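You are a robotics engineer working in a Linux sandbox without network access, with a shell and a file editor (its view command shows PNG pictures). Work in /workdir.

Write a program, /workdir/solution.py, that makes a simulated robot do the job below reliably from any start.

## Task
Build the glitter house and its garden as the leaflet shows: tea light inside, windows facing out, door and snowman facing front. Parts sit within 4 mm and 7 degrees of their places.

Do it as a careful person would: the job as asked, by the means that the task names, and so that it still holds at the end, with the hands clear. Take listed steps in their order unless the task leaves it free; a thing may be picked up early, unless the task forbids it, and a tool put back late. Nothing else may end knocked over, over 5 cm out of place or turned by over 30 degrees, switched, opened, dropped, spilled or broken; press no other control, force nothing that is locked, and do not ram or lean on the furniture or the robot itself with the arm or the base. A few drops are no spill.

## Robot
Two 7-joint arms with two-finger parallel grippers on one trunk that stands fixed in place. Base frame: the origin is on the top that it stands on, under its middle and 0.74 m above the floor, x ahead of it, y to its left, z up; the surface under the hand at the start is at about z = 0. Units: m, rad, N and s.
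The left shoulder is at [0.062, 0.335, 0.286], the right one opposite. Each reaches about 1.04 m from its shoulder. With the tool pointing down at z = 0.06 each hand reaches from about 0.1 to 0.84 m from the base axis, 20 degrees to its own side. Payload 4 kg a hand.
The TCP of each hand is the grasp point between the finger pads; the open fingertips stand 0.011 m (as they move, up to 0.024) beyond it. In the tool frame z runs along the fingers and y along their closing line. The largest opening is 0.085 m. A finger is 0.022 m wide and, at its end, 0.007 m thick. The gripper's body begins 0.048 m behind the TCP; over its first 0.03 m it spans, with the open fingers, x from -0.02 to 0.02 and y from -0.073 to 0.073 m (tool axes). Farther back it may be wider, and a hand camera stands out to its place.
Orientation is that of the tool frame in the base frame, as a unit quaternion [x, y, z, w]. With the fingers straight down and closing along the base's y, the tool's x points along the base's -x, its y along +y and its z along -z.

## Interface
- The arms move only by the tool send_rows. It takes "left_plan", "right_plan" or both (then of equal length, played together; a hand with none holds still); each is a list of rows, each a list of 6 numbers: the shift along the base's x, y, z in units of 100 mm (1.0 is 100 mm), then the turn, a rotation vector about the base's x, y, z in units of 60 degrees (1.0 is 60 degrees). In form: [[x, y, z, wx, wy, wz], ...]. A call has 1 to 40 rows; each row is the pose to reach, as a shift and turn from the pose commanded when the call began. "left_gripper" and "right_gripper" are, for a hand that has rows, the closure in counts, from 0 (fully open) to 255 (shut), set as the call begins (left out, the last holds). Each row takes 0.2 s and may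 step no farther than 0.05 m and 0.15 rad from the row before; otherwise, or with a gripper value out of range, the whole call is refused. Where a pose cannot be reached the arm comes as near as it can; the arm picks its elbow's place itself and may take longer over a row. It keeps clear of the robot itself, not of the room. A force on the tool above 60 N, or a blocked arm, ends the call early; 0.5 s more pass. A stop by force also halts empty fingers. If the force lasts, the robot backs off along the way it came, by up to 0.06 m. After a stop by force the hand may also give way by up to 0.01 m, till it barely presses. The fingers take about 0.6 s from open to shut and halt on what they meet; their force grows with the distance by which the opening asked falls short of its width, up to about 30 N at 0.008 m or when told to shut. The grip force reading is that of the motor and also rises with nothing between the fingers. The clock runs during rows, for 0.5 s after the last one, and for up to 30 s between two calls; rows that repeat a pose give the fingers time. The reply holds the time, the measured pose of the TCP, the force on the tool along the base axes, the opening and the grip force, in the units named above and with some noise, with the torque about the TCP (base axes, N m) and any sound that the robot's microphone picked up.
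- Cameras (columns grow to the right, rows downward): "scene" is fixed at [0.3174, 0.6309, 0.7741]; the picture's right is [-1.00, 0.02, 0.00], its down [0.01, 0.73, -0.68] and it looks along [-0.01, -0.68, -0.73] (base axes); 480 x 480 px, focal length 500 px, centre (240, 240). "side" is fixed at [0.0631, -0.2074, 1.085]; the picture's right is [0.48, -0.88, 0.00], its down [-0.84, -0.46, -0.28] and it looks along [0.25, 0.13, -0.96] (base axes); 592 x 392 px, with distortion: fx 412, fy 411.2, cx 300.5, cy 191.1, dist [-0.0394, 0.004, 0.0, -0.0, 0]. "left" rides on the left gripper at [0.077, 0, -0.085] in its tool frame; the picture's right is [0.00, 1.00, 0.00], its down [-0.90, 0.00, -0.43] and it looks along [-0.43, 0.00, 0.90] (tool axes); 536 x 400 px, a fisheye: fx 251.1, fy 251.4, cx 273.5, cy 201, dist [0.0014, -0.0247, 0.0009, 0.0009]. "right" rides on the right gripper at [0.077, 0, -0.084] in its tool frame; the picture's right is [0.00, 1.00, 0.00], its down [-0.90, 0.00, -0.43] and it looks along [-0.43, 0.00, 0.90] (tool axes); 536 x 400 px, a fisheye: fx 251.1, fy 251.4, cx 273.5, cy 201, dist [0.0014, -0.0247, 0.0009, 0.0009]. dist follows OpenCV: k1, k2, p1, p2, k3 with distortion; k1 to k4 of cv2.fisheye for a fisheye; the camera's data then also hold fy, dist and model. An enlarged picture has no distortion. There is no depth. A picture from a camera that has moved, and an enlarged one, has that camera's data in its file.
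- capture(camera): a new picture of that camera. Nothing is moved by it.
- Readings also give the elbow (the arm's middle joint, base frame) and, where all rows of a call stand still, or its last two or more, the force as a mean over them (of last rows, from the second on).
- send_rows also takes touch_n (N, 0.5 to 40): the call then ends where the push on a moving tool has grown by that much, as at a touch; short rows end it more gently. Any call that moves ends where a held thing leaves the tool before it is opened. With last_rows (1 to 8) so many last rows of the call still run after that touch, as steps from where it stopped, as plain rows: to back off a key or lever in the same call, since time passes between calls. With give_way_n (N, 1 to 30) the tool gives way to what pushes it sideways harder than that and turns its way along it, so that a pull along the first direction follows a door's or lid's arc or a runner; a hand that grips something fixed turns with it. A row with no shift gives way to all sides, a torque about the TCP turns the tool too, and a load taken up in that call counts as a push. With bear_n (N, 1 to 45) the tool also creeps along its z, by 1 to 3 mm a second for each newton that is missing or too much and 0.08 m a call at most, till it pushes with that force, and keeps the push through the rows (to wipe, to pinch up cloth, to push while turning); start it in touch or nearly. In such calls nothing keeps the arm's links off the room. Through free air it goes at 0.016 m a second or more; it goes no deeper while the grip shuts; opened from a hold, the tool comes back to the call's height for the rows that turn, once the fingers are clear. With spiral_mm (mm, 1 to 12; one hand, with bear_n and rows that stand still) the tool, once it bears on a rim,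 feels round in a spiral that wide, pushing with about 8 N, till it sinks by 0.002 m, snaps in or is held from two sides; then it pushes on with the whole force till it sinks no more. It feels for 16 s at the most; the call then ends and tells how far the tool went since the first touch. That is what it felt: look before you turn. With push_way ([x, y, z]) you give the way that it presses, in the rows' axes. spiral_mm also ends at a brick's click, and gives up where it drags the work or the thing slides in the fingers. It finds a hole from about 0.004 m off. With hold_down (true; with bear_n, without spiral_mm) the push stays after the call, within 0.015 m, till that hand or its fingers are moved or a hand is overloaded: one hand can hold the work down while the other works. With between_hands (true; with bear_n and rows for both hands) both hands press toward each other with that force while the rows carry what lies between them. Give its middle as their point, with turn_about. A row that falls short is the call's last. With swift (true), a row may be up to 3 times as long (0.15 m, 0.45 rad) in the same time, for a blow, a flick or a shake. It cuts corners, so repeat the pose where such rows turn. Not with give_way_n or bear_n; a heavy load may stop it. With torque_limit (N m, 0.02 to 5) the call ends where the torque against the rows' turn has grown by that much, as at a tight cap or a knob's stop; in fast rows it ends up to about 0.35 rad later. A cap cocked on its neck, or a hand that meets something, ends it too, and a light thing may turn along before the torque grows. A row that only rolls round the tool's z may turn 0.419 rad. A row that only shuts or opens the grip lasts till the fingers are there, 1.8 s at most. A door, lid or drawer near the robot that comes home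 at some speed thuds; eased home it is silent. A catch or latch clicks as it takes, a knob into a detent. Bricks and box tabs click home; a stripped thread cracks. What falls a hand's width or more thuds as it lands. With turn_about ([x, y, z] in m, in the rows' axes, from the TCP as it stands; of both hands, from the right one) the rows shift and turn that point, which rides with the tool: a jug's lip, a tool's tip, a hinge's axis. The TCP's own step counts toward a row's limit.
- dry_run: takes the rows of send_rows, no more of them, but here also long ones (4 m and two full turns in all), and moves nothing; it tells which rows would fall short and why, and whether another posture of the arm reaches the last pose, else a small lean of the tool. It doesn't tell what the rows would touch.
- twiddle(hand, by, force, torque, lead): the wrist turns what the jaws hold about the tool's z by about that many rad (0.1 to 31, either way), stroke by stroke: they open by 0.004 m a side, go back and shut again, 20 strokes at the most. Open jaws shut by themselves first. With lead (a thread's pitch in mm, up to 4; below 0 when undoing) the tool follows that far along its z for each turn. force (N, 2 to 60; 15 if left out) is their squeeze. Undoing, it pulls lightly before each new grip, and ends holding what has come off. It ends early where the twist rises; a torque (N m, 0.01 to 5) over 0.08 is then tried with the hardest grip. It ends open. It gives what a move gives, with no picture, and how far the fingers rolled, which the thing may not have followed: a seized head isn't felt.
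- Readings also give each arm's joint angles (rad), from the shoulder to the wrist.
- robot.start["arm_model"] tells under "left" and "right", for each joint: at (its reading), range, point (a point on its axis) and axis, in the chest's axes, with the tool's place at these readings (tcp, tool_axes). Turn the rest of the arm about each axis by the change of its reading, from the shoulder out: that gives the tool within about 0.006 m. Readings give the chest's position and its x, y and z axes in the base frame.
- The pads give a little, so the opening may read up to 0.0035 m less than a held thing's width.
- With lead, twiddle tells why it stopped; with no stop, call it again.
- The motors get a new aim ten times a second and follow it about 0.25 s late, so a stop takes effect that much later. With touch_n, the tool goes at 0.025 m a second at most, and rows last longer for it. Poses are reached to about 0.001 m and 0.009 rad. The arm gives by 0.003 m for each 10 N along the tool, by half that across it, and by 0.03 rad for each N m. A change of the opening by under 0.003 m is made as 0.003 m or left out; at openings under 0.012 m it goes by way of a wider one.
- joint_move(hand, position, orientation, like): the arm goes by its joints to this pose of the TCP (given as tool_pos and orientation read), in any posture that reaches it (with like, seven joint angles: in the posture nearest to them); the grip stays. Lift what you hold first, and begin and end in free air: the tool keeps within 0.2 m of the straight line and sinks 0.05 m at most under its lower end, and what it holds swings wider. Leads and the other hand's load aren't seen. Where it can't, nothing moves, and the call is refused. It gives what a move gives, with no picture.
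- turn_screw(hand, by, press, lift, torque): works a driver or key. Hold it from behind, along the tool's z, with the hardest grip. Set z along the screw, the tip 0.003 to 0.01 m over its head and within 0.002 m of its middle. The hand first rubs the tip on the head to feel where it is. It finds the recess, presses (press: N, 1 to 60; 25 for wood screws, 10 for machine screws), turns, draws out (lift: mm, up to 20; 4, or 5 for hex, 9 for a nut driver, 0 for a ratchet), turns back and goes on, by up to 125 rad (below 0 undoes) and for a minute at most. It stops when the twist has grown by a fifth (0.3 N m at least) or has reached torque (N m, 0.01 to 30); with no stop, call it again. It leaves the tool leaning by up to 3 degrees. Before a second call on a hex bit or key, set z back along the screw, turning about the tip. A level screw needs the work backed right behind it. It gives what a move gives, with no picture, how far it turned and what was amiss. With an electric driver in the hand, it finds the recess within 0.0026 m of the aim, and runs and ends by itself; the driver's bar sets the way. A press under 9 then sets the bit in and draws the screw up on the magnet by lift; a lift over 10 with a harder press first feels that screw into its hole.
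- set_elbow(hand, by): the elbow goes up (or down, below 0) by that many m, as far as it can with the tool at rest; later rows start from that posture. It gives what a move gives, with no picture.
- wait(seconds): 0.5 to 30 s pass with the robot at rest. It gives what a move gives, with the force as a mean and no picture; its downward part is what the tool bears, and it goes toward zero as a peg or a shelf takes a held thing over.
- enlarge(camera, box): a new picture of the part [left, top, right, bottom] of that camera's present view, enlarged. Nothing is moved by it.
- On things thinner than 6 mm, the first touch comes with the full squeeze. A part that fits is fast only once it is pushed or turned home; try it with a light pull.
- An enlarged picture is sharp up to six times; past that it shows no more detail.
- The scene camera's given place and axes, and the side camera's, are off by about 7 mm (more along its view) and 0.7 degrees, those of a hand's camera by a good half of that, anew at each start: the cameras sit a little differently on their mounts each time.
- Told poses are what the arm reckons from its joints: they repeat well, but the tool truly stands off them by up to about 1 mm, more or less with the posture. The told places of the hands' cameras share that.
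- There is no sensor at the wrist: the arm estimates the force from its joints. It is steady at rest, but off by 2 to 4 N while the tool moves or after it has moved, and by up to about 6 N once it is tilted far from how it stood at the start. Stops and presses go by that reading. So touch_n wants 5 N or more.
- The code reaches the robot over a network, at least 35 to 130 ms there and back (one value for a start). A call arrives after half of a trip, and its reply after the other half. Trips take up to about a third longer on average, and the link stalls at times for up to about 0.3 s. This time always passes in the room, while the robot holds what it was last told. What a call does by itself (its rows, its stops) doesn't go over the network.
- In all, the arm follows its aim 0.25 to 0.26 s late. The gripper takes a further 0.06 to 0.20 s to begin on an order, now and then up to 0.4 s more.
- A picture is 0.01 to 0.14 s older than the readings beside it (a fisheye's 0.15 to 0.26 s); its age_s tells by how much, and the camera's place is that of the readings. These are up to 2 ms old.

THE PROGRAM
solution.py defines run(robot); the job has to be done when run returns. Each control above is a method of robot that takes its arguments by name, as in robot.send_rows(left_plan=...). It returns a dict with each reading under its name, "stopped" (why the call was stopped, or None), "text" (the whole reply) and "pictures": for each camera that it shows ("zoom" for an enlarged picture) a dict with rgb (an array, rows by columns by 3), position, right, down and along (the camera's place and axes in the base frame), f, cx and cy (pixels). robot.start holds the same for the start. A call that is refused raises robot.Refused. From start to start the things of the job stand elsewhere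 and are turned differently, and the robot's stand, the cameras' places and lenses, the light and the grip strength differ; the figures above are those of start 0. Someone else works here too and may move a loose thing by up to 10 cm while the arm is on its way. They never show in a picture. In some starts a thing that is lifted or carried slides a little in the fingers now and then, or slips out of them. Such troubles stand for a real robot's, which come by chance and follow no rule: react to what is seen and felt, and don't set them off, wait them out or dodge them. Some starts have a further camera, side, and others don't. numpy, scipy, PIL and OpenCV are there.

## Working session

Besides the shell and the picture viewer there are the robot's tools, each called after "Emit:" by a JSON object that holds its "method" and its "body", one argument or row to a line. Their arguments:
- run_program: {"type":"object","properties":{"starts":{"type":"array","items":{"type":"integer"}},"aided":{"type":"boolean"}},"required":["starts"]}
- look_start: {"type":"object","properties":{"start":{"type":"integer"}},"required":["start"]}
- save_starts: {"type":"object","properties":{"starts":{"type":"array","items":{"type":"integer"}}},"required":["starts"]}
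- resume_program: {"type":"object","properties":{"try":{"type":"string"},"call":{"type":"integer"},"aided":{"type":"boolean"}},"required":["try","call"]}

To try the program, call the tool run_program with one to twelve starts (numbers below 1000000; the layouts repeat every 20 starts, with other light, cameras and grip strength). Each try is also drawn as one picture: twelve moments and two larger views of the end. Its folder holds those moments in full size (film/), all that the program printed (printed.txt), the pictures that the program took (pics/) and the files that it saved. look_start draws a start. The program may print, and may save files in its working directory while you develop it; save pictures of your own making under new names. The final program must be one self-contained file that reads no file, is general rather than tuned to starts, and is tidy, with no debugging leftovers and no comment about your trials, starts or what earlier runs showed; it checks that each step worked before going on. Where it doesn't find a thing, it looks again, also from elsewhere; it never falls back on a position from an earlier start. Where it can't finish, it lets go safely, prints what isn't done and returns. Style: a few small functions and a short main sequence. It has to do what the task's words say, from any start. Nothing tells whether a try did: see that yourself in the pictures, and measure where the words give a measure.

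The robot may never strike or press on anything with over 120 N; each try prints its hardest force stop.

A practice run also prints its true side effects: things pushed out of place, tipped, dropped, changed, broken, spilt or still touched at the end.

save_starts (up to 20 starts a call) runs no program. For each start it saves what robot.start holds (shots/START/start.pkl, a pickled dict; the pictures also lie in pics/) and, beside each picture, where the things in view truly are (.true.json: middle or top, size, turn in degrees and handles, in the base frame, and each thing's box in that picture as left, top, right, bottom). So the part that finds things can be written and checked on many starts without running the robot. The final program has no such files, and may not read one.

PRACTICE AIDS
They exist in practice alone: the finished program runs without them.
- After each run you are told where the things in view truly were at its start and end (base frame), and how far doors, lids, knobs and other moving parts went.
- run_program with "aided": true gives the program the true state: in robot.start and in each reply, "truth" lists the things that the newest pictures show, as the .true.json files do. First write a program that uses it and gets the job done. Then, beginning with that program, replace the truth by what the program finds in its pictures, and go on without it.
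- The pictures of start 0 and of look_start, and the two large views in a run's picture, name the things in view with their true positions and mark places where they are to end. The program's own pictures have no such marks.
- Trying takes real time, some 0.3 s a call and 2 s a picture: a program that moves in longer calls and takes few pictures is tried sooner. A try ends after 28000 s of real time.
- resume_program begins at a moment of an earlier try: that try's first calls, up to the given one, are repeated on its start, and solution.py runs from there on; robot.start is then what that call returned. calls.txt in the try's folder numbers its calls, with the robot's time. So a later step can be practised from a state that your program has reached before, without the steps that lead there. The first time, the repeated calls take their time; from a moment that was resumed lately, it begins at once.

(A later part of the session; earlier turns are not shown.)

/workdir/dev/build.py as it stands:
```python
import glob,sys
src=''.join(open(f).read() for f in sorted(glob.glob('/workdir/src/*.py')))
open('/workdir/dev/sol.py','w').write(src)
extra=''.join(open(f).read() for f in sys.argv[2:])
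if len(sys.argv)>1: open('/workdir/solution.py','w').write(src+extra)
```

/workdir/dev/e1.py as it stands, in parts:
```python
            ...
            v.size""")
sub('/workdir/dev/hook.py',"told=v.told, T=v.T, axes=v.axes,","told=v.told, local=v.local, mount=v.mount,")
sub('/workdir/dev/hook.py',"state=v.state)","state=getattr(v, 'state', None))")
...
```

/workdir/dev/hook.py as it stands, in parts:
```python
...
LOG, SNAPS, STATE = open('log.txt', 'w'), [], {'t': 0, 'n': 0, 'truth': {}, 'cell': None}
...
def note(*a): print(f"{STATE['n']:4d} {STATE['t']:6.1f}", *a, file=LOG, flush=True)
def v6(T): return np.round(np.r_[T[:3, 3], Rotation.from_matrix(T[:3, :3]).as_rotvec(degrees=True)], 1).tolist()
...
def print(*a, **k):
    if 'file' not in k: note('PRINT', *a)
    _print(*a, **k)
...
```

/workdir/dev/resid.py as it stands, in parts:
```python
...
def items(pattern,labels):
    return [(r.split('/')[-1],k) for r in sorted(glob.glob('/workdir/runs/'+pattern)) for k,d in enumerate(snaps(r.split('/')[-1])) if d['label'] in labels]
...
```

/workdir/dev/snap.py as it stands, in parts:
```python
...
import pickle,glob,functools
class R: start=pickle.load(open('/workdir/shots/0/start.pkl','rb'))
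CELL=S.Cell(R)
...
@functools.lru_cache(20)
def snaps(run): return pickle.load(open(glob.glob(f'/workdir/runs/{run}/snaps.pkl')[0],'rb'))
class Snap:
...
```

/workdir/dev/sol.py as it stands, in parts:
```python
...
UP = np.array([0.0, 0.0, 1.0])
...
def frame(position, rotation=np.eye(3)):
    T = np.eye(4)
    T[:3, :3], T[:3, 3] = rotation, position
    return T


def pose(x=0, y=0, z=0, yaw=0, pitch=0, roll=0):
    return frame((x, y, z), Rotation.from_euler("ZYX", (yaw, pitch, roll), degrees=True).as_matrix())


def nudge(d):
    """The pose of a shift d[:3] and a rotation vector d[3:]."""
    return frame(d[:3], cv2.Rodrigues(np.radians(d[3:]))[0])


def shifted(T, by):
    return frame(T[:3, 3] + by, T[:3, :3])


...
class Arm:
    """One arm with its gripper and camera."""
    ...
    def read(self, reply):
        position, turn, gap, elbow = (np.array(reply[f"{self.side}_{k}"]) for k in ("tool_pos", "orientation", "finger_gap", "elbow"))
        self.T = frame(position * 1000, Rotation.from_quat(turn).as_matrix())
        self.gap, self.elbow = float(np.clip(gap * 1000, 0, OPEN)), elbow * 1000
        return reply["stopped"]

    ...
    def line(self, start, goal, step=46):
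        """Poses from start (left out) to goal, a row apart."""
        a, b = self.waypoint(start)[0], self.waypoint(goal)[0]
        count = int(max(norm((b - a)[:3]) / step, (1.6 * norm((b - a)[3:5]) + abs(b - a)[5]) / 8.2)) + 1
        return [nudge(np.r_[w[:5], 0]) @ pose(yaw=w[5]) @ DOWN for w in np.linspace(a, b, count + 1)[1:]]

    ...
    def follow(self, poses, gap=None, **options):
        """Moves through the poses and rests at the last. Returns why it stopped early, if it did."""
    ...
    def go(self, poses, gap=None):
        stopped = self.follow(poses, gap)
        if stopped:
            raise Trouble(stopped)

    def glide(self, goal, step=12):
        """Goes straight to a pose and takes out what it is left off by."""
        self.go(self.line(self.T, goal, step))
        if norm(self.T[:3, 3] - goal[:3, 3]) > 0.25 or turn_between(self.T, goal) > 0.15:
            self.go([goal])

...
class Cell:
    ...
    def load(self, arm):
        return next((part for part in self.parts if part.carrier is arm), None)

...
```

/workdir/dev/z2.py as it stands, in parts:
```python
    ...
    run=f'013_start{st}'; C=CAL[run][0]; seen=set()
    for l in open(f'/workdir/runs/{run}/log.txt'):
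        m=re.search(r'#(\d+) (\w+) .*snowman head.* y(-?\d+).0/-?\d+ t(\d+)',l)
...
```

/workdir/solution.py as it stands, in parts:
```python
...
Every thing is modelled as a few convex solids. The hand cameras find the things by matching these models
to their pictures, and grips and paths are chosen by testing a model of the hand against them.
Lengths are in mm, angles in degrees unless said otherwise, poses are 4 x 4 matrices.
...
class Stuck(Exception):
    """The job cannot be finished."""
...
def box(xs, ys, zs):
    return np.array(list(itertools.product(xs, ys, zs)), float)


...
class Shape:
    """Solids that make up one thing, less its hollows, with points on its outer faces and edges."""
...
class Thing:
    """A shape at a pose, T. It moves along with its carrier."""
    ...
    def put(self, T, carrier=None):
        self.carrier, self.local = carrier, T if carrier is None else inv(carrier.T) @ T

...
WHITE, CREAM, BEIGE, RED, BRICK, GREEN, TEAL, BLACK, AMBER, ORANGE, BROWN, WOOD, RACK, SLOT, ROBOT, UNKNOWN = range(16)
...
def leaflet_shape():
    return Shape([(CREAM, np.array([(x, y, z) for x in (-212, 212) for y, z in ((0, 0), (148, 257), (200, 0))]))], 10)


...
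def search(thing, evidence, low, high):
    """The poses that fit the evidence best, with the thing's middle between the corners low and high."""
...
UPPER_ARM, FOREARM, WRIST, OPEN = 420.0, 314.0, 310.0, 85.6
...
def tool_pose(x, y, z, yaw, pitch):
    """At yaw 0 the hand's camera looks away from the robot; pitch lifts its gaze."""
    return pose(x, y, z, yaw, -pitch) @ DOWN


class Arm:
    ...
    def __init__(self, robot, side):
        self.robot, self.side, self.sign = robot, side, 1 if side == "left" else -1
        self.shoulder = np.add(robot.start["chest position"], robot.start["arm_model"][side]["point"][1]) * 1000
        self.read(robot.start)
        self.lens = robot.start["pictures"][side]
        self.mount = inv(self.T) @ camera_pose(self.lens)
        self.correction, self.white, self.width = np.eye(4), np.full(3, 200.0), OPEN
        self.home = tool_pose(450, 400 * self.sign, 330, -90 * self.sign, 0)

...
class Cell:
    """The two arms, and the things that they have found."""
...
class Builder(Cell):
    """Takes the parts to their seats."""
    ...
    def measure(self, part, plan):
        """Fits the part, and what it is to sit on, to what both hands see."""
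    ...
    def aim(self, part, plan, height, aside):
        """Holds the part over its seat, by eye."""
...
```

```bash
cd /workdir; cat > dev/exp5.py <<'E'

def run(robot):
    arm = Arm.__new__(Arm); arm.robot, arm.side, arm.sign = robot, 'left', 1; arm.shoulder = np.array([62, 335, 286.]); arm.read(robot.start)
    log = open('log.txt', 'w')
    def truth():
        r = robot.capture(camera='right'); return {t['name'][:4]: (np.round(np.array(t['centre']) * 1000, 1).tolist(), t['yaw'], t['tilt']) for t in r['truth'] if t['name'] in ('door wall', 'snowy base')}
    hover = arm.T; B = pose(yaw=-80)[:3, :3]; print(truth(), file=log); ref = None
    for k, (off, opt) in enumerate([((0, 0), dict(bear_n=8, spiral_mm=3))] + [(o, dict(bear_n=b, spiral_mm=3)) for b in (8, 5) for o in ((0, 1), (1.2, 0), (-1, -1), (0, -2), (2, 1))]):
        arm.glide(shifted(hover, B @ (*off, 0)), 6)
        st = arm.follow(arm.line(arm.T, shifted(arm.T, -11 * UP), 3), touch_n=8)
        a = arm.T; t0 = robot.wait(seconds=0.5)['t']
        r = robot.send_rows(left_plan=[[0] * 6] * 2, push_way=[0, 0, -1], **opt); arm.read(r)
        if k < 2: print(r['text'], file=log)
        rel = lambda T: np.round(B.T @ (T - hover)[:3, 3], 1).tolist()
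        print(off, opt['bear_n'], bool(st), rel(a), '->', rel(arm.T), 'dt', round(r['t'] - t0, 1), r['left_force'], r['stopped'], truth(), r['text'].split('\n')[0][:150], file=log, flush=True)
        if k == 0: hover = frame(np.r_[arm.T[:2, 3], hover[2, 3]], hover[:3, :3])
        arm.go(arm.line(arm.T, frame(np.r_[arm.T[:2, 3], hover[2, 3]], hover[:3, :3]), 4))
E
python3 dev/build.py x dev/exp5.py
```

```text
(no output)
```

Emit:
{"method": "resume_program", "body": {
  "try": "015_start21",
  "call": 185,
  "aided": true
}}

```text
start 21: the program ran to its end; ended at 526 s after 77 calls; force stops 0; side effects: house front is still touched; picture: runs/016_start21/film.png
truly, at the start (base frame, m): snowy base middle [0.318, -0.05, 0.013], turned -80.0 degrees; battery tea light middle [0.241, 0.166, 0.037], turned 134.0 degrees; door wall middle [0.324, 0.295, 0.066], turned -90.0 degrees; back wall middle [0.38, 0.295, 0.066], turned -90.0 degrees; side wall middle [0.328, 0.183, 0.042], turned -90.0 degrees; side wall middle [0.38, 0.183, 0.042], turned -90.0 degrees; house roof middle [0.373, -0.46, 0.049], turned 58.0 degrees; green tree half middle [0.193, -0.271, 0.057], turned -91.0 degrees; teal tree half middle [0.305, -0.274, 0.057], turned -91.0 degrees; green tree half middle [0.249, -0.272, 0.057], turned -91.0 degrees; teal tree half middle [0.361, -0.275, 0.057], turned -91.0 degrees; picket fence middle [0.213, 0.295, 0.029], turned -90.0 degrees; picket fence middle [0.268, 0.295, 0.029], turned -90.0 degrees; snowman body middle [0.064, -0.448, 0.025], turned -97.0 degrees; snowman head middle [0.428, -0.383, 0.012], turned 94.0 degrees; street lamp middle [0.2, -0.427, 0.053], turned -91.0 degrees
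truly, at the end (base frame, m): snowy base middle [0.316, -0.051, 0.013], turned -81.0 degrees; battery tea light middle [0.348, -0.045, 0.04], turned 89.0 degrees; door wall middle [0.314, -0.054, 0.088], turned -79.0 degrees; back wall middle [0.381, -0.04, 0.067], turned 99.0 degrees; side wall middle [0.328, 0.183, 0.042], turned -90.0 degrees; side wall middle [0.38, 0.183, 0.042], turned -90.0 degrees; house roof middle [0.373, -0.46, 0.049], turned 58.0 degrees; green tree half middle [0.193, -0.271, 0.057], turned -91.0 degrees; teal tree half middle [0.305, -0.274, 0.057], turned -91.0 degrees; green tree half middle [0.249, -0.272, 0.057], turned -91.0 degrees; teal tree half middle [0.361, -0.275, 0.057], turned -91.0 degrees; picket fence middle [0.213, 0.295, 0.029], turned -90.0 degrees; picket fence middle [0.268, 0.295, 0.029], turned -90.0 degrees; snowman body middle [0.064, -0.448, 0.025], turned -97.0 degrees; snowman head middle [0.428, -0.383, 0.012], turned 94.0 degrees; street lamp middle [0.2, -0.427, 0.053], turned -91.0 degrees
```

```bash
cd /workdir; cut -c1-420 runs/016_start21/log.txt | grep -v -E "^(right_|left_(joint|elbow|orient|moment|gripper)|chest)" | sed 's/, /,/g'
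```

```text
{'snow': ([318.0,-50.0,13.0],-80.0,0),'door': ([312.0,-52.0,88.0],-80.0,0)}
t: 336.5
left_tool_pos: [0.3153,-0.0541,0.1214]
left_force: [2.2,0.9,6.1]
left_mean force: [-1.09,-0.39,7.32]
left_finger_gap: 0.0032
left joints allow a turn about the tool's z of: [3.491,-3.84]
the left tool went since the first touch: [-0.0011,-0.0005,-0.0001]
(0,0) 8 False [-0.4,0.3,-11.5] -> [0.8,-1.2,-21.3] dt 17.8 [2.2,0.9,6.1] None {'snow': ([318.0,-50.0,13.0],-80.0,0),'door': ([311.0,-52.0,67.0],-80.0,0)} t: 336.5
t: 352.1
left_tool_pos: [0.3154,-0.0522,0.1218]
left_force: [-0.4,-2.7,2.3]
left_mean force: [-0.04,-1.4,6.47]
left_finger_gap: 0.0028
left joints allow a turn about the tool's z of: [3.491,-4.014]
the left tool went since the first touch: [-0.0014,0.0017,-0.0138]
stopped in row 2 (left hand): it sank and bears again,or is held from two sides; the commanded pose is now the measured one
(0,1) 8 True [-0.3,1.6,-7.2] -> [-1.9,0.4,-20.9] dt 9.1 [-0.4,-2.7,2.3] stopped in row 2 (left hand): it sank and bears again,or is held from two sides; the commanded pose is now the measured one {'snow': ([316.0,-51.0,13.0],-81.0,0),'door': ([310.0,-51.0,67.0],-81.0,1)} t: 352.1
(1.2,0) 8 True [1.9,0.4,-7.3] -> [1.7,-1.0,-9.1] dt 17.1 [-0.8,-2.6,9.7] None {'snow': ([316.0,-51.0,13.0],-81.0,0),'door': ([311.0,-56.0,79.0],-81.0,2)} t: 376.0
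(-1,-1) 8 False [-0.0,-1.3,-9.0] -> [-1.2,-1.8,-11.7] dt 17.0 [-0.8,0.1,4.5] None {'snow': ([316.0,-51.0,13.0],-81.0,0),'door': ([310.0,-54.0,77.0],-80.0,5)} t: 398.9
(0,-2) 8 True [0.7,-2.4,-4.7] -> [1.1,-0.1,-7.5] dt 17.2 [-1.2,-3.3,7.8] None {'snow': ([316.0,-51.0,13.0],-81.0,0),'door': ([311.0,-55.0,81.0],-74.0,1)} t: 421.9
(2,1) 8 False [2.2,1.3,-7.9] -> [2.2,-0.2,-8.3] dt 16.8 [0.1,-2.6,5.8] None {'snow': ([316.0,-51.0,13.0],-81.0,0),'door': ([312.0,-55.0,81.0],-77.0,1)} t: 444.3
(0,1) 5 False [0.1,0.4,-8.5] -> [-1.2,-1.8,-22.5] dt 5.3 [-2.0,-0.5,2.8] stopped in row 2 (left hand): it sank and bears again,or is held from two sides; the commanded pose is now the measured one {'snow': ([316.0,-51.0,13.0],-81.0,0),'door': ([310.0,-52.0,67.0],-81.0,1)} t: 455.4
(1.2,0) 5 False [1.8,-0.2,-8.7] -> [0.3,-0.9,-10.0] dt 16.8 [-1.6,-4.3,4.4] None {'snow': ([316.0,-51.0,13.0],-81.0,0),'door': ([310.0,-54.0,79.0],-81.0,2)} t: 478.6
(-1,-1) 5 False [-1.3,-0.5,-9.2] -> [-1.1,-1.8,-22.8] dt 5.4 [0.3,-2.5,-0.3] stopped in row 2 (left hand): it sank and bears again,or is held from two sides; the commanded pose is now the measured one {'snow': ([316.0,-51.0,13.0],-81.0,0),'door': ([309.0,-52.0,67.0],-81.0,0)} t: 489.8
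(0,-2) 5 False [-0.2,-1.5,-9.2] -> [-0.8,-2.2,-22.9] dt 5.6 [-1.7,0.3,0.5] stopped in row 2 (left hand): it sank and bears again,or is held from two sides; the commanded pose is now the measured one {'snow': ([316.0,-51.0,13.0],-81.0,0),'door': ([309.0,-52.0,67.0],-81.0,1)} t: 501.8
(2,1) 5 False [2.9,1.2,-8.2] -> [0.9,0.5,-10.2] dt 16.7 [-2.4,-0.9,5.6] None {'snow': ([316.0,-51.0,13.0],-81.0,0),'door': ([311.0,-54.0,79.0],-81.0,2)} t: 525.0
```

```bash
cd /workdir; cat > dev/exp6.py <<'E'

def run(robot):
    arm = Arm.__new__(Arm); arm.robot, arm.side, arm.sign = robot, 'left', 1; arm.shoulder = np.array([62, 335, 286.]); arm.read(robot.start)
    log = open('log.txt', 'w'); data = []
    hover = shifted(arm.T, 25 * UP); arm.glide(hover); rng = np.random.default_rng(0)
    def step(d, rows=2, **o):
        T0 = arm.T
        r = robot.send_rows(left_plan=[[*(np.array(d) / 100).tolist(), 0, 0, 0]] * rows, **o); arm.read(r)
        data.append((d, arm.T, r['left_joint angles'], r['t']))
        return np.round((arm.T - T0)[:3, 3] - d, 1).tolist()
    for k in range(3):
        print('still', [step((0, 0, 0)) for _ in range(2)], file=log)
        print('down ', [step((0, 0, -2.)) for _ in range(5)], file=log)
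        print('up   ', [step((0, 0, 2.)) for _ in range(5)], file=log)
    for ax in (0, 1):
        for size in (0.3, 1.0):
            for sg in (1, -1): print('side', ax, size * sg, [step(np.eye(3)[ax] * size * sg) for _ in range(5)], file=log)
    print('down long', [step((0, 0, -2.), 8) for _ in range(5)], file=log)
    print('up   ', [step((0, 0, 10.))], file=log)
    print('down touch', [step((0, 0, -2.), 2, touch_n=8) for _ in range(5)], file=log)
    import pickle; pickle.dump(data, open('d.pkl', 'wb'))
E
python3 dev/build.py x dev/exp6.py
```

```text
(no output)
```

Emit:
{"method": "resume_program", "body": {
  "try": "015_start21",
  "call": 185
}}

```text
start 21: the program ran to its end; ended at 406 s after 89 calls; force stops 0; side effects: house front is still touched; picture: runs/017_start21/film.png
truly, at the start (base frame, m): snowy base middle [0.318, -0.05, 0.013], turned -80.0 degrees; battery tea light middle [0.241, 0.166, 0.037], turned 134.0 degrees; door wall middle [0.324, 0.295, 0.066], turned -90.0 degrees; back wall middle [0.38, 0.295, 0.066], turned -90.0 degrees; side wall middle [0.328, 0.183, 0.042], turned -90.0 degrees; side wall middle [0.38, 0.183, 0.042], turned -90.0 degrees; house roof middle [0.373, -0.46, 0.049], turned 58.0 degrees; green tree half middle [0.193, -0.271, 0.057], turned -91.0 degrees; teal tree half middle [0.305, -0.274, 0.057], turned -91.0 degrees; green tree half middle [0.249, -0.272, 0.057], turned -91.0 degrees; teal tree half middle [0.361, -0.275, 0.057], turned -91.0 degrees; picket fence middle [0.213, 0.295, 0.029], turned -90.0 degrees; picket fence middle [0.268, 0.295, 0.029], turned -90.0 degrees; snowman body middle [0.064, -0.448, 0.025], turned -97.0 degrees; snowman head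 middle [0.428, -0.383, 0.012], turned 94.0 degrees; street lamp middle [0.2, -0.427, 0.053], turned -91.0 degrees
truly, at the end (base frame, m): snowy base middle [0.318, -0.05, 0.013], turned -80.0 degrees; battery tea light middle [0.349, -0.045, 0.04], turned 89.0 degrees; door wall middle [0.312, -0.052, 0.102], turned -80.0 degrees; back wall middle [0.382, -0.039, 0.067], turned 100.0 degrees; side wall middle [0.328, 0.183, 0.042], turned -90.0 degrees; side wall middle [0.38, 0.183, 0.042], turned -90.0 degrees; house roof middle [0.373, -0.46, 0.049], turned 58.0 degrees; green tree half middle [0.193, -0.271, 0.057], turned -91.0 degrees; teal tree half middle [0.305, -0.274, 0.057], turned -91.0 degrees; green tree half middle [0.249, -0.272, 0.057], turned -91.0 degrees; teal tree half middle [0.361, -0.275, 0.057], turned -91.0 degrees; picket fence middle [0.213, 0.295, 0.029], turned -90.0 degrees; picket fence middle [0.268, 0.295, 0.029], turned -90.0 degrees; snowman body middle [0.064, -0.448, 0.025], turned -97.0 degrees; snowman head middle [0.428, -0.383, 0.012], turned 94.0 degrees; street lamp middle [0.2, -0.427, 0.053], turned -91.0 degrees
```

```bash
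cd /workdir; sed 's/, /,/g; s/-0\.0\b/0/g; s/\b0\.0\b/0/g' runs/017_start21/log.txt
```

```text
still [[0,0,0.1],[0,0,0]]
down  [[0.2,0.3,-0.7],[-0.3,-0.3,0.1],[0.1,0.1,-0.3],[0,0.1,-0.1],[0,-0.2,0.8]]
up    [[0,0,-0.1],[0.1,0.1,0.1],[0,-0.4,-0.3],[0,0,-0.1],[0.2,0.1,0.2]]
still [[0,0.1,-0.2],[0,0,0.1]]
down  [[-0.2,0,-0.5],[0.1,0.3,0],[0,-0.3,0.6],[-0.2,0.1,-0.3],[0.2,0,-0.3]]
up    [[0.1,-0.4,0.4],[0,0.4,-0.2],[-0.2,0,0.3],[0.1,-0.1,-0.2],[0.2,-0.1,-0.1]]
still [[0,0,-0.1],[0,0,0]]
down  [[-0.5,-0.3,0.5],[-0.1,0.5,-0.2],[0,0.1,-0.1],[-0.2,-0.1,0],[0.3,-0.1,0.4]]
up    [[-0.1,-0.1,-0.1],[0.1,0.1,0.2],[0.1,-0.1,-0.1],[0,-0.2,-0.1],[0,0.1,0]]
side 0 0.3 [[-0.3,0.1,-0.1],[-0.3,0,0],[0.6,-0.1,-0.4],[-0.3,0,0],[-0.4,0,0]]
side 0 -0.3 [[0.3,0,0],[0.4,0,0],[0.3,0,0],[-0.6,-0.1,0.2],[0.4,0.1,-0.1]]
side 0 1.0 [[-0.2,0,-0.3],[0.2,0.1,1.0],[-0.3,0,-0.2],[0,0.1,-0.1],[0.4,0,-0.2]]
side 0 -1.0 [[-0.2,0,0.2],[0.1,0.1,-0.2],[-0.2,-0.5,-0.1],[-0.1,0.3,0],[0.3,0,-0.1]]
side 1 0.3 [[0.1,-0.2,-0.1],[-0.1,0.6,-0.1],[0.1,-0.4,0.1],[0,-0.3,0],[0,-0.3,0]]
side 1 -0.3 [[-0.1,0.3,0],[0.1,0.3,0],[0,0.2,0],[-0.1,0.4,0],[0.1,-0.5,-0.3]]
side 1 1.0 [[-0.2,-0.2,1.2],[-0.1,0.3,-0.6],[0.1,0.1,-0.1],[-0.2,-0.1,0],[-0.1,0.1,0.2]]
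side 1 -1.0 [[0,-0.1,-0.4],[0.2,0.1,-0.2],[-0.1,0.1,0],[0.1,-0.1,0.7],[-0.1,0.1,-0.4]]
down long [[0,-0.1,0.1],[0,-0.1,-0.1],[0.1,0,0.2],[0,-0.2,0.5],[-0.1,0.2,-0.2]]
up    [[-0.2,-0.4,0.1]]
down touch [[0.3,0.3,-0.1],[-0.1,0.2,-0.2],[-0.1,-0.3,-0.1],[-0.1,0.1,-0.2],[0.1,-0.1,-0.2]]
```

```bash
cd /workdir/dev; python3 - <<'E'
import pickle,numpy as np
from scipy.spatial.transform import Rotation
D=pickle.load(open('../runs/017_start21/d.pkl','rb'))
c=np.cumsum([d[0] for d in D],0); m=np.array([d[1][:3,3] for d in D]); e=m-c; e-=e.mean(0)
R=np.array([Rotation.from_matrix(d[1][:3,:3]@D[0][1][:3,:3].T).as_rotvec(degrees=True) for d in D]); R-=R.mean(0)
print(e.std(0).round(2),np.abs(e).max(0).round(2),R.std(0).round(2),np.abs(R).max(0).round(2))
q=np.array([d[2] for d in D])
for k in list(range(2,12))+list(range(36,46))+list(range(56,66)): print(np.array(D[k][0]).tolist(),e[k].round(1).tolist(),R[k].round(2).tolist(),((q[k]-q[k-1])*1000).round().astype(int).tolist())
E
```

```text
[0.22 0.2  0.29] [0.68 0.68 0.64] [0.04 0.03 0.02] [0.1  0.09 0.09]
[0.0, 0.0, -2.0] [0.2, 0.4, -0.1] [0.09, 0.06, 0.09] [0, 3, 2, 4, 0, -6, 0]
[0.0, 0.0, -2.0] [-0.1, 0.1, 0.0] [0.09, 0.06, 0.09] [0, 2, 0, 3, 2, -5, -2]
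[0.0, 0.0, -2.0] [0.0, 0.2, -0.3] [0.09, 0.06, 0.09] [2, 2, 1, 2, 1, -5, -2]
[0.0, 0.0, -2.0] [0.0, 0.3, -0.4] [-0.08, 0.05, 0.01] [0, 3, 0, 3, 0, -5, -1]
[0.0, 0.0, -2.0] [0.0, 0.1, 0.4] [-0.08, 0.05, 0.01] [0, 2, 2, 2, 2, -4, 0]
[0.0, 0.0, 2.0] [0.0, 0.1, 0.3] [0.01, -0.02, -0.01] [0, -3, 0, -4, -2, 5, 1]
[0.0, 0.0, 2.0] [0.1, 0.2, 0.4] [-0.08, 0.05, 0.01] [0, -2, -2, -1, -1, 4, 0]
[0.0, 0.0, 2.0] [0.1, -0.2, 0.1] [-0.08, 0.05, 0.01] [0, -2, 0, -4, 0, 5, 2]
[0.0, 0.0, 2.0] [0.1, -0.2, 0.0] [-0.08, 0.05, 0.01] [0, -2, 0, -1, -2, 4, 2]
[0.0, 0.0, 2.0] [0.3, -0.1, 0.2] [-0.08, 0.05, 0.01] [0, -3, -1, -4, -2, 5, 2]
[0.3, 0.0, 0.0] [-0.3, -0.1, 0.1] [0.01, -0.02, -0.01] [0, 0, 0, 0, 0, 0, 0]
[0.3, 0.0, 0.0] [-0.6, -0.1, 0.1] [0.01, -0.02, -0.01] [0, 0, 0, 0, 0, 0, 0]
[0.3, 0.0, 0.0] [0.0, -0.2, -0.3] [0.01, -0.02, -0.01] [-1, 2, 0, -2, 2, 0, 1]
[0.3, 0.0, 0.0] [-0.3, -0.2, -0.3] [0.01, -0.02, -0.01] [0, 0, 0, 0, 0, 0, 0]
[0.3, 0.0, 0.0] [-0.7, -0.2, -0.3] [0.01, -0.02, -0.01] [0, 0, 0, 0, 0, 0, 0]
[-0.3, -0.0, -0.0] [-0.4, -0.2, -0.3] [0.01, -0.02, -0.01] [0, 0, 0, 0, 0, 0, 0]
[-0.3, -0.0, -0.0] [0.0, -0.2, -0.3] [0.01, -0.02, -0.01] [0, 0, 0, 0, 0, 0, 0]
[-0.3, -0.0, -0.0] [0.3, -0.2, -0.3] [0.01, -0.02, -0.01] [0, 0, 0, 0, 0, 0, 0]
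[-0.3, -0.0, -0.0] [-0.3, -0.3, -0.1] [0.01, -0.02, -0.01] [1, -2, 0, 2, -2, -2, -1]
[-0.3, -0.0, -0.0] [0.1, -0.2, -0.2] [0.01, -0.02, -0.01] [0, 0, 0, 0, 0, 0, 0]
[0.0, 0.3, 0.0] [0.2, -0.3, -0.3] [0.01, -0.02, -0.01] [0, 0, 0, 0, 0, 0, 0]
[0.0, 0.3, 0.0] [0.1, 0.3, -0.4] [0.01, -0.02, -0.01] [-1, -2, -2, 5, 0, -4, 0]
[0.0, 0.3, 0.0] [0.2, -0.1, -0.3] [0.01, -0.02, -0.01] [0, 0, 0, -1, 0, 0, 0]
[0.0, 0.3, 0.0] [0.2, -0.4, -0.3] [0.01, -0.02, -0.01] [0, 0, 0, 0, 0, 0, 0]
[0.0, 0.3, 0.0] [0.2, -0.7, -0.3] [0.01, -0.02, -0.01] [0, 0, 0, 0, 0, 0, 0]
[-0.0, -0.3, -0.0] [0.1, -0.4, -0.3] [0.01, -0.02, -0.01] [0, 0, 0, 0, 0, 0, 0]
[-0.0, -0.3, -0.0] [0.2, -0.1, -0.3] [0.01, -0.02, -0.01] [0, 0, 0, 0, 0, 0, 0]
[-0.0, -0.3, -0.0] [0.2, 0.1, -0.3] [0.01, -0.02, -0.01] [0, 0, 0, 0, 0, 0, 0]
[-0.0, -0.3, -0.0] [0.1, 0.5, -0.3] [0.01, -0.02, -0.01] [0, 0, 0, 0, 0, 0, 0]
[-0.0, -0.3, -0.0] [0.2, 0.0, -0.6] [0.01, -0.02, -0.01] [1, 2, 2, -4, 0, 2, 0]
```

```bash
cd /workdir; cat > dev/exp6.py <<'E'

def run(robot):
    arm = Arm.__new__(Arm); arm.robot, arm.side, arm.sign = robot, 'left', 1; arm.shoulder = np.array([62, 335, 286.]); arm.read(robot.start)
    log = open('log.txt', 'w')
    hover = shifted(arm.T, 35 * UP); arm.glide(hover); rng = np.random.default_rng(0)
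    def step(*rows):
        T0 = arm.T
        r = robot.send_rows(left_plan=[(np.array(d) / (100, 100, 100, 60, 60, 60)).tolist() for d in rows]); arm.read(r)
        return np.r_[(arm.T - T0)[:3, 3], Rotation.from_matrix(arm.T[:3, :3] @ T0[:3, :3].T).as_rotvec(degrees=True)]
    for ax in (5, 4):
        d = np.zeros(6); d[ax] = 0.15
        print('turn', ax, [round(step(d, d)[ax], 2) for _ in range(9)], file=log)
        d[2] = -2; print('turn+down', ax, [round(step(d, d)[ax], 2) for _ in range(9)], file=log)
        step([0, 0, 18, 0, 0, 0])
    for name, det in (('none', None), ('2,0.7', (0, 0, 2, 0, 0, 0.7)), ('2,1.2', (0, 0, 2, 0, 0, 1.2)), ('3,2', (0, 0, 3, 0, 0, 2))):
        errs = []
        for k in range(14):
            d = np.r_[rng.normal(size=3) * 0.7, rng.normal(size=3) * 0.25]
            errs.append((step(d + det, d, d) if det else step(d, d)) - d)
        errs = np.array(errs[1:]); print(name, 'rms', np.sqrt((errs ** 2).mean(0)).round(2), 'max', np.abs(errs).max(0).round(2), file=log)
E
python3 dev/build.py x dev/exp6.py
```

```text
(no output)
```

Emit:
{"method": "resume_program", "body": {
  "try": "015_start21",
  "call": 185
}}

```text
start 21: the program ran to its end; ended at 414 s after 96 calls; force stops 0; side effects: house front is still touched; picture: runs/018_start21/film.png
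truly, at the start (base frame, m): snowy base middle [0.318, -0.05, 0.013], turned -80.0 degrees; battery tea light middle [0.241, 0.166, 0.037], turned 134.0 degrees; door wall middle [0.324, 0.295, 0.066], turned -90.0 degrees; back wall middle [0.38, 0.295, 0.066], turned -90.0 degrees; side wall middle [0.328, 0.183, 0.042], turned -90.0 degrees; side wall middle [0.38, 0.183, 0.042], turned -90.0 degrees; house roof middle [0.373, -0.46, 0.049], turned 58.0 degrees; green tree half middle [0.193, -0.271, 0.057], turned -91.0 degrees; teal tree half middle [0.305, -0.274, 0.057], turned -91.0 degrees; green tree half middle [0.249, -0.272, 0.057], turned -91.0 degrees; teal tree half middle [0.361, -0.275, 0.057], turned -91.0 degrees; picket fence middle [0.213, 0.295, 0.029], turned -90.0 degrees; picket fence middle [0.268, 0.295, 0.029], turned -90.0 degrees; snowman body middle [0.064, -0.448, 0.025], turned -97.0 degrees; snowman head middle [0.428, -0.383, 0.012], turned 94.0 degrees; street lamp middle [0.2, -0.427, 0.053], turned -91.0 degrees
truly, at the end (base frame, m): snowy base middle [0.318, -0.05, 0.013], turned -80.0 degrees; battery tea light middle [0.349, -0.045, 0.04], turned 89.0 degrees; door wall middle [0.315, -0.045, 0.118], turned -75.0 degrees; back wall middle [0.382, -0.039, 0.067], turned 100.0 degrees; side wall middle [0.328, 0.183, 0.042], turned -90.0 degrees; side wall middle [0.38, 0.183, 0.042], turned -90.0 degrees; house roof middle [0.373, -0.46, 0.049], turned 58.0 degrees; green tree half middle [0.193, -0.271, 0.057], turned -91.0 degrees; teal tree half middle [0.305, -0.274, 0.057], turned -91.0 degrees; green tree half middle [0.249, -0.272, 0.057], turned -91.0 degrees; teal tree half middle [0.361, -0.275, 0.057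], turned -91.0 degrees; picket fence middle [0.213, 0.295, 0.029], turned -90.0 degrees; picket fence middle [0.268, 0.295, 0.029], turned -90.0 degrees; snowman body middle [0.064, -0.448, 0.025], turned -97.0 degrees; snowman head middle [0.428, -0.383, 0.012], turned 94.0 degrees; street lamp middle [0.2, -0.427, 0.053], turned -91.0 degrees
```

```bash
cd /workdir; sed 's/np.float64//g; s/[()]//g; s/, /,/g; s/-0\.0\b/0/g; s/\b0\.0\b/0/g' runs/018_start21/log.txt
```

```text
turn 5 [0,0.41,0,0,0.5,0,0,0.48,0]
turn+down 5 [0,0.42,0,0,0.42,0,0,0.48,0]
turn 4 [0,0.48,0.02,0,0,0.57,0,0,0.49]
turn+down 4 [0,0,0.5,0,0,0,0.43,0,0]
none rms [0.58 0.4  0.53 0.27 0.23 0.26] max [0.8  0.88 1.15 0.43 0.46 0.51]
2,0.7 rms [0.18 0.31 0.41 0.19 0.13 0.22] max [0.31 0.46 0.83 0.4  0.23 0.51]
2,1.2 rms [0.35 0.22 0.38 0.21 0.11 0.17] max [0.73 0.34 0.67 0.42 0.22 0.37]
3,2 rms [0.39 0.4  0.5  0.2  0.2  0.14] max [0.74 0.69 1.04 0.38 0.41 0.29]
```

```bash
cd /workdir; cat > dev/resume.py <<'E'
# resume.py RUN "log pattern" [extra.py]: builds solution.py to go on from the first log line that matches; prints the call number
import sys,pickle,base64,re,subprocess,numpy as np
run,pat=sys.argv[1:3]
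n=int(next(l for l in open(f'/workdir/runs/{run}/log.txt') if re.search(pat,l)).split()[0])
S=pickle.load(open(f'/workdir/runs/{run}/snaps.pkl','rb'))
s=next((q for q in S if q['n']>n),S[-1]); st=pickle.load(open('/workdir/shots/0/start.pkl','rb'))
arms={}
for side in ('left','right'):
    v=next(v for q in S if q['label']=='examine' for v in q['views'][-1:] if v['side']==side) if any(q['label']=='examine' and q['views'][-1]['side']==side for q in S) else None
    v=next(v for q in S if q['label'] in('examine','check','measure') for v in q['views'][-1:] if v['side']==side)
    arms[side]=dict(correction=(np.linalg.inv(v['told'])@v['local']).tolist(),white=v['white'].tolist(),mount=v['mount'].tolist())
state=dict(things=[(a,T.tolist(),c) for a,T,c in s['things']],arms=arms,point={h:np.array(st['arm_model'][h]['point']).tolist() for h in arms},lens={k:float(st['pictures']['left'][k]) for k in('f','cx','cy')})
open('/tmp/res.py','w').write(f'''
SAVED={state!r}
def _init(self, robot, side):
    self.robot, self.side, self.sign = robot, side, 1 if side == "left" else -1
    self.shoulder = np.add([0, 0, 0.286], SAVED["point"][side][1]) * 1000
    self.lens = dict(SAVED["lens"], rgb=np.zeros((400, 536, 3))); self.width = OPEN
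    self.home = tool_pose(450, 400 * self.sign, 330, -90 * self.sign, 0)
    for k, v in SAVED["arms"][side].items(): setattr(self, k, np.array(v))
    self.aim = None; self.read(robot.wait(seconds=0.5))
Arm.__init__ = _init
def _survey(self):
    known = {{t.name: t for t in [self.base, *self.racks, *self.parts, Thing("leaflet", leaflet_shape()), Thing("tray", Shape([(UNKNOWN, box((-141, 141), (-123, 123), (0, 70)))], 10)), Thing("room wall", Shape([(CREAM, box((0, 50), (-900, 900), (0, 700)))]))]}}
    for name, T, c in SAVED["things"]: known[name].put(np.array(T)); self.scene.append(known[name])
    for name, T, c in SAVED["things"]: known[name].put(np.array(T), known.get(c))
    STATE['n'] = {n} + 2
Cell.survey = _survey
''')
subprocess.run(['python3','/workdir/dev/build.py','x','/workdir/dev/hook.py','/tmp/res.py',*sys.argv[3:]]); print('call',n)
E
cat > dev/exp7.py <<'E'

def _lower(self, part, plan, height, target):
    arm, S, rng, tally = plan.arm, plan.support.T, np.random.default_rng(1), {}
    if target > 0: return _old_lower(self, part, plan, height, target)
    for k, off in enumerate([(0, 0), (0, 0.7), (0.8, 0), (0, -0.7), (-0.8, 0), (0.7, 0.7), (-0.7, -0.7), (0, 1.2), (1.3, 0), (0, -1.2), (-1.3, 0)]):
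        for radius in (0, 0.6, 1.0):
            if k % 4 == 0 and radius == 0: self.aim(part, plan, height, (0, 0))
            def at(h, d=(0, 0)): return S @ pose(z=h) @ plan.seat @ pose(off[0] + d[0], off[1] + d[1]) @ inv(part.local)
            arm.go([at(height)])
            way = [at(16)] + [at(h, radius * pose(yaw=90 * j)[:2, 0]) for j, h in enumerate(np.arange(14.5, 9.9, -0.4))] * (radius > 0) + [at(h) for h in (13, 10)] * (radius == 0) + [at(7)]
            st = arm.follow(way, touch_n=8)
            w = v6(inv(S @ plan.seat) @ part.T); tally.setdefault(radius, []).append(w[2] < 8.5)
            note('TRY', off, radius, bool(st), w)
            arm.go(arm.line(arm.T, shifted(arm.T, UP * (height - w[2])), 6))
        self.measure(part, plan)
    note('TALLY', {r: ''.join('+' if v else '-' for v in t) for r, t in tally.items()})
    raise Stuck('done')
_old_lower = Builder.lower; Builder.lower = _lower
Builder.finish = lambda *a: None
E
python3 dev/resume.py 015_start21 "install back wall" dev/exp7.py
```

```text
call 160
```

Emit:
{"method": "resume_program", "body": {
  "try": "015_start21",
  "call": 160
}}

```text
start 21: the program ran to its end; ended at 494 s after 157 calls; force stops 0; side effects: house front is still touched; picture: runs/019_start21/film.png
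truly, at the start (base frame, m): snowy base middle [0.318, -0.05, 0.013], turned -80.0 degrees; battery tea light middle [0.241, 0.166, 0.037], turned 134.0 degrees; door wall middle [0.324, 0.295, 0.066], turned -90.0 degrees; back wall middle [0.38, 0.295, 0.066], turned -90.0 degrees; side wall middle [0.328, 0.183, 0.042], turned -90.0 degrees; side wall middle [0.38, 0.183, 0.042], turned -90.0 degrees; house roof middle [0.373, -0.46, 0.049], turned 58.0 degrees; green tree half middle [0.193, -0.271, 0.057], turned -91.0 degrees; teal tree half middle [0.305, -0.274, 0.057], turned -91.0 degrees; green tree half middle [0.249, -0.272, 0.057], turned -91.0 degrees; teal tree half middle [0.361, -0.275, 0.057], turned -91.0 degrees; picket fence middle [0.213, 0.295, 0.029], turned -90.0 degrees; picket fence middle [0.268, 0.295, 0.029], turned -90.0 degrees; snowman body middle [0.064, -0.448, 0.025], turned -97.0 degrees; snowman head middle [0.428, -0.383, 0.012], turned 94.0 degrees; street lamp middle [0.2, -0.427, 0.053], turned -91.0 degrees
truly, at the end (base frame, m): snowy base middle [0.317, -0.05, 0.013], turned -80.0 degrees; battery tea light middle [0.349, -0.045, 0.04], turned 89.0 degrees; door wall middle [0.311, -0.052, 0.088], turned -80.0 degrees; back wall middle [0.382, -0.039, 0.067], turned 100.0 degrees; side wall middle [0.328, 0.183, 0.042], turned -90.0 degrees; side wall middle [0.38, 0.184, 0.042], turned -90.0 degrees; house roof middle [0.373, -0.46, 0.049], turned 58.0 degrees; green tree half middle [0.193, -0.271, 0.057], turned -91.0 degrees; teal tree half middle [0.305, -0.274, 0.057], turned -91.0 degrees; green tree half middle [0.249, -0.272, 0.057], turned -91.0 degrees; teal tree half middle [0.361, -0.275, 0.057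], turned -91.0 degrees; picket fence middle [0.212, 0.295, 0.029], turned -90.0 degrees; picket fence middle [0.267, 0.295, 0.029], turned -90.0 degrees; snowman body middle [0.064, -0.448, 0.025], turned -97.0 degrees; snowman head middle [0.428, -0.383, 0.012], turned 94.0 degrees; street lamp middle [0.2, -0.427, 0.053], turned -91.0 degrees
Stopped, as done. Not in place: door wall, left wall, right wall, roof, left green tree half, right green tree half, left teal tree half, right teal tree half, street lamp, snowman body, snowman head, left fence, right fence.
```

```bash
cd /workdir; grep -E "TRY|TALLY|measure|Error|File" runs/019_start21/log.txt | cut -c12- | sed 's/, /,/g; s/-0\.0\b/0/g; s/\b0\.0\b/0/g; s/measure//; s/door wall//' | cut -c1-130
```

```text
 #2  base 0.88  |  0.78 d[-0.5,0,-0.1,0,-0.5,0]  seat[0.2,-1.2,19.8,-0.1,-0.3,0.1]
 TRY (0,0) 0 True [0.4,-0.6,13.7,0,0.1,0]
 TRY (0,0) 0.6 False [-0.3,0.2,7.0,0.1,0.1,-0.1]
 TRY (0,0) 1.0 False [0.1,0.5,7.3,0,-0.2,-0.1]
 #3  base 0.89  |  0.79 d[0.1,0,0,0,-0.1,0]  seat[1.6,-1.1,20.0,-0.1,-0.3,-0.2]
 TRY (0,0.7) 0 False [-0.1,0.8,7.0,0,0.1,0]
 TRY (0,0.7) 0.6 True [0.3,0.3,12.8,0,-0.3,-0.1]
 TRY (0,0.7) 1.0 False [-0.5,0.7,7.5,0.1,0,-0.1]
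 #4  base 0.87  |  0.82 d[-0.5,0,-0.8,0,0.2,0]  seat[-0.4,0.3,19.0,0.1,0.3,0]
 TRY (0.8,0) 0 True [1.1,0.8,12.5,0,-0.3,-0.1]
 TRY (0.8,0) 0.6 True [1.4,0.1,12.8,0.2,0,-0.2]
 TRY (0.8,0) 1.0 True [0.7,-0.8,13.0,-0.2,0,0.2]
 #5  base 0.90  |  0.81 d[0.2,0,0.4,0,0,0]  seat[1.2,-1.4,20.2,-0.2,0.1,0.2]
 TRY (0,-0.7) 0 True [-0.5,-1.1,13.2,-0.1,0.1,-0.3]
 TRY (0,-0.7) 0.6 True [-0.4,-0.5,13.0,-0.2,0,0.2]
 TRY (0,-0.7) 1.0 False [-0.3,0.5,6.9,0.5,0,-0.4]
 #6  base 0.90  |  0.79 d[0,0,0,0,-0.2,0]  seat[0.9,-1.1,20.5,0.3,-0.1,-0.4]
 #7  base 0.89  |  0.78 d[-0.1,0,-0.3,0,0.1,0]  seat[0.7,-1.1,20.3,0.3,0,-0.3]
 TRY (-0.8,0) 0 False [-0.8,0.5,6.5,-0.1,0.4,-0.3]
 TRY (-0.8,0) 0.6 True [-0.7,0.7,11.1,0.5,-0.3,0]
 TRY (-0.8,0) 1.0 False [-0.6,0.2,7.1,0,-0.1,-0.1]
 #8  base 0.89  |  0.84 d[0.4,0,0,0,0,0]  seat[0.5,-1.4,20.2,-0.2,0,0.1]
 TRY (0.7,0.7) 0 True [0.2,1.9,13.0,0.4,0.2,0]
 TRY (0.7,0.7) 0.6 True [0,0.5,12.1,-0.2,0.2,-0.1]
 TRY (0.7,0.7) 1.0 True [0,0.6,11.4,0.1,-0.2,-0.1]
 #9  base 0.91  |  0.75 d[0.4,0,0.6,0,-0.2,0]  seat[0.7,-0.7,21.4,0.1,-0.3,-0.2]
 TRY (-0.7,-0.7) 0 True [0.2,-0.9,13.3,-0.4,-0.3,-0.1]
 TRY (-0.7,-0.7) 0.6 False [-0.5,0.2,7.1,0.4,-0.3,-0.2]
 TRY (-0.7,-0.7) 1.0 True [0.3,-0.4,13.6,-0.4,0.2,0.3]
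 #10  base 0.88  |  0.70 d[-0.1,0,-0.1,0,0.1,0]  seat[0.4,-0.5,17.5,-0.3,0.4,0.4]
 TRY (0,1.2) 0 True [-0.6,1.2,13.2,0.1,0.2,0.1]
 TRY (0,1.2) 0.6 True [0.6,1.4,12.1,0,-0.2,0]
 TRY (0,1.2) 1.0 False [-0.7,1.0,6.1,0.1,-0.2,0]
 #11  base 0.89  |  0.79 d[-0.1,0,-0.3,0,-0.1,0]  seat[0.6,1.7,20.4,0.3,-0.2,0.1]
 #12  base 0.88  |  0.80 d[-0.1,0,-0.2,0,0.1,0]  seat[0.4,1.6,20.1,0.3,-0.1,0.1]
 TRY (1.3,0) 0 True [2.2,-0.4,12.8,-0.2,-0.2,0.1]
 TRY (1.3,0) 0.6 True [0.6,0.2,12.5,0.4,0.1,0.1]
 TRY (1.3,0) 1.0 True [1.8,-0.2,12.7,0.1,-0.2,0]
 #13  base 0.89  |  0.78 d[0,0,0.1,0,-0.1,0]  seat[2.5,-1.2,20.2,0.1,-0.1,0]
 TRY (0,-1.2) 0 True [-0.4,-1.1,13.1,0.1,0.3,0.1]
 TRY (0,-1.2) 0.6 True [0,-1.5,12.9,-0.1,-0.1,0]
 TRY (0,-1.2) 1.0 True [1.3,-2.4,12.7,0,-0.1,0]
 #14  base 0.88  |  0.77 d[0,0,0.1,0,0,0]  seat[1.6,-3.9,20.1,0,0,0]
 TRY (-1.3,0) 0 False [-1.2,0.5,7.3,0.2,-0.1,-0.1]
 TRY (-1.3,0) 0.6 False [-0.7,0.1,7.0,0.1,-0.3,-0.1]
 TRY (-1.3,0) 1.0 False [-0.6,0.4,7.2,0.1,-0.2,0]
 #15  base 0.88  |  0.79 d[0.3,0,0.5,0,-0.1,0]  seat[0.5,-1.0,20.5,0,-0.4,-0.1]
 TALLY {0: '-+--+-----+',0.6: '+-----+---+',1.0: '++-++--+--+'}
```

```bash
cd /workdir; cat > dev/exp6.py <<'E'

def run(robot):
    arm = Arm.__new__(Arm); arm.robot, arm.side, arm.sign = robot, 'left', 1; arm.shoulder = np.array([62, 335, 286.]); arm.read(robot.start)
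    hover = shifted(arm.T, 45 * UP); arm.glide(hover); rng = np.random.default_rng(0); data = []; C = [np.eye(4)]
    def go(kind, *goals):
        rows = [np.r_[(G - C[0])[:3, 3] / 100, Rotation.from_matrix(G[:3, :3] @ C[0][:3, :3].T).as_rotvec(degrees=True) / 60].tolist() for G in goals]
        r = robot.send_rows(left_plan=rows); arm.read(r); C[0] = goals[-1]; data.append((kind, C[0], arm.T, r['left_joint angles']))
    def rnd(a, b): return np.r_[rng.uniform(-a, a, 3), rng.uniform(-b, b, 3)]
    for k in range(40): G = nudge(rnd(4, 2)); go('big', G, G)
    for k in range(40): G = nudge(rnd(1, 0.5)); go('small', G, G)
    for k in range(40): d = rnd(1, 0.5); go('detour', nudge(d + (3, 3, 3, 1.5, 1.5, 1.5)), nudge(d), nudge(d))
    import pickle; pickle.dump(data, open('d.pkl', 'wb'))
E
python3 dev/build.py x dev/exp6.py
```

```text
(no output)
```

Emit:
{"method": "resume_program", "body": {
  "try": "015_start21",
  "call": 185
}}

```text
start 21: the program ran to its end; ended at 441 s after 122 calls; force stops 0; side effects: house front is still touched; picture: runs/020_start21/film.png
truly, at the start (base frame, m): snowy base middle [0.318, -0.05, 0.013], turned -80.0 degrees; battery tea light middle [0.241, 0.166, 0.037], turned 134.0 degrees; door wall middle [0.324, 0.295, 0.066], turned -90.0 degrees; back wall middle [0.38, 0.295, 0.066], turned -90.0 degrees; side wall middle [0.328, 0.183, 0.042], turned -90.0 degrees; side wall middle [0.38, 0.183, 0.042], turned -90.0 degrees; house roof middle [0.373, -0.46, 0.049], turned 58.0 degrees; green tree half middle [0.193, -0.271, 0.057], turned -91.0 degrees; teal tree half middle [0.305, -0.274, 0.057], turned -91.0 degrees; green tree half middle [0.249, -0.272, 0.057], turned -91.0 degrees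; teal tree half middle [0.361, -0.275, 0.057], turned -91.0 degrees; picket fence middle [0.213, 0.295, 0.029], turned -90.0 degrees; picket fence middle [0.268, 0.295, 0.029], turned -90.0 degrees; snowman body middle [0.064, -0.448, 0.025], turned -97.0 degrees; snowman head middle [0.428, -0.383, 0.012], turned 94.0 degrees; street lamp middle [0.2, -0.427, 0.053], turned -91.0 degrees
truly, at the end (base frame, m): snowy base middle [0.318, -0.05, 0.013], turned -80.0 degrees; battery tea light middle [0.349, -0.045, 0.04], turned 89.0 degrees; door wall middle [0.312, -0.05, 0.133], turned -80.0 degrees; back wall middle [0.382, -0.039, 0.067], turned 100.0 degrees; side wall middle [0.328, 0.183, 0.042], turned -90.0 degrees; side wall middle [0.38, 0.183, 0.042], turned -90.0 degrees; house roof middle [0.373, -0.46, 0.049], turned 58.0 degrees; green tree half middle [0.193, -0.271, 0.057], turned -91.0 degrees; teal tree half middle [0.305, -0.274, 0.057], turned -91.0 degrees; green tree half middle [0.249, -0.272, 0.057], turned -91.0 degrees; teal tree half middle [0.361, -0.275, 0.057], turned -91.0 degrees; picket fence middle [0.213, 0.295, 0.029], turned -90.0 degrees; picket fence middle [0.268, 0.295, 0.029], turned -90.0 degrees; snowman body middle [0.064, -0.448, 0.025], turned -97.0 degrees; snowman head middle [0.428, -0.383, 0.012], turned 94.0 degrees; street lamp middle [0.2, -0.427, 0.053], turned -91.0 degrees
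```

```bash
cd /workdir/dev; python3 - <<'E'
import pickle,numpy as np,cv2
from scipy.spatial.transform import Rotation as R
D=pickle.load(open('../runs/020_start21/d.pkl','rb')); kind=np.array([d[0] for d in D])
c=np.array([np.r_[d[1][:3,3],R.from_matrix(d[1][:3,:3]).as_rotvec(degrees=True)] for d in D])
R0=R.from_matrix([d[1][:3,:3].T@d[2][:3,:3] for d in D]).mean().as_matrix()
m=np.array([np.r_[d[2][:3,3],R.from_matrix(d[2][:3,:3]@R0.T).as_rotvec(degrees=True)] for d in D]); m[:,:3]-=(m-c)[:,:3].mean(0)
e=m-c
for k in ('big','small','detour'): print(k,e[kind==k].mean(0).round(2),e[kind==k].std(0).round(2))
im=np.full((660,990,3),255,np.uint8)
for a in range(6):
    s=(36 if a<3 else 72); ox,oy=165+330*(a%3),165+330*(a//3)
    cv2.line(im,(ox-160,oy+160),(ox+160,oy-160),(200,200,200))
    for k in range(len(D)): cv2.circle(im,(int(ox+c[k,a]*s),int(oy-m[k,a]*s)),2,{'big':(0,0,0),'small':(0,0,255),'detour':(255,0,0)}[kind[k]],-1)
cv2.imwrite('../pics/t.png',im)
E
```

```text
big [ 0.07 -0.1  -0.03 -0.01 -0.02 -0.  ] [0.24 0.3  0.28 0.16 0.15 0.15]
small [ 0.06 -0.04 -0.09  0.01 -0.02  0.01] [0.28 0.32 0.32 0.17 0.18 0.14]
detour [-0.13  0.14  0.12 -0.    0.04 -0.  ] [0.25 0.3  0.26 0.1  0.13 0.13]
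```

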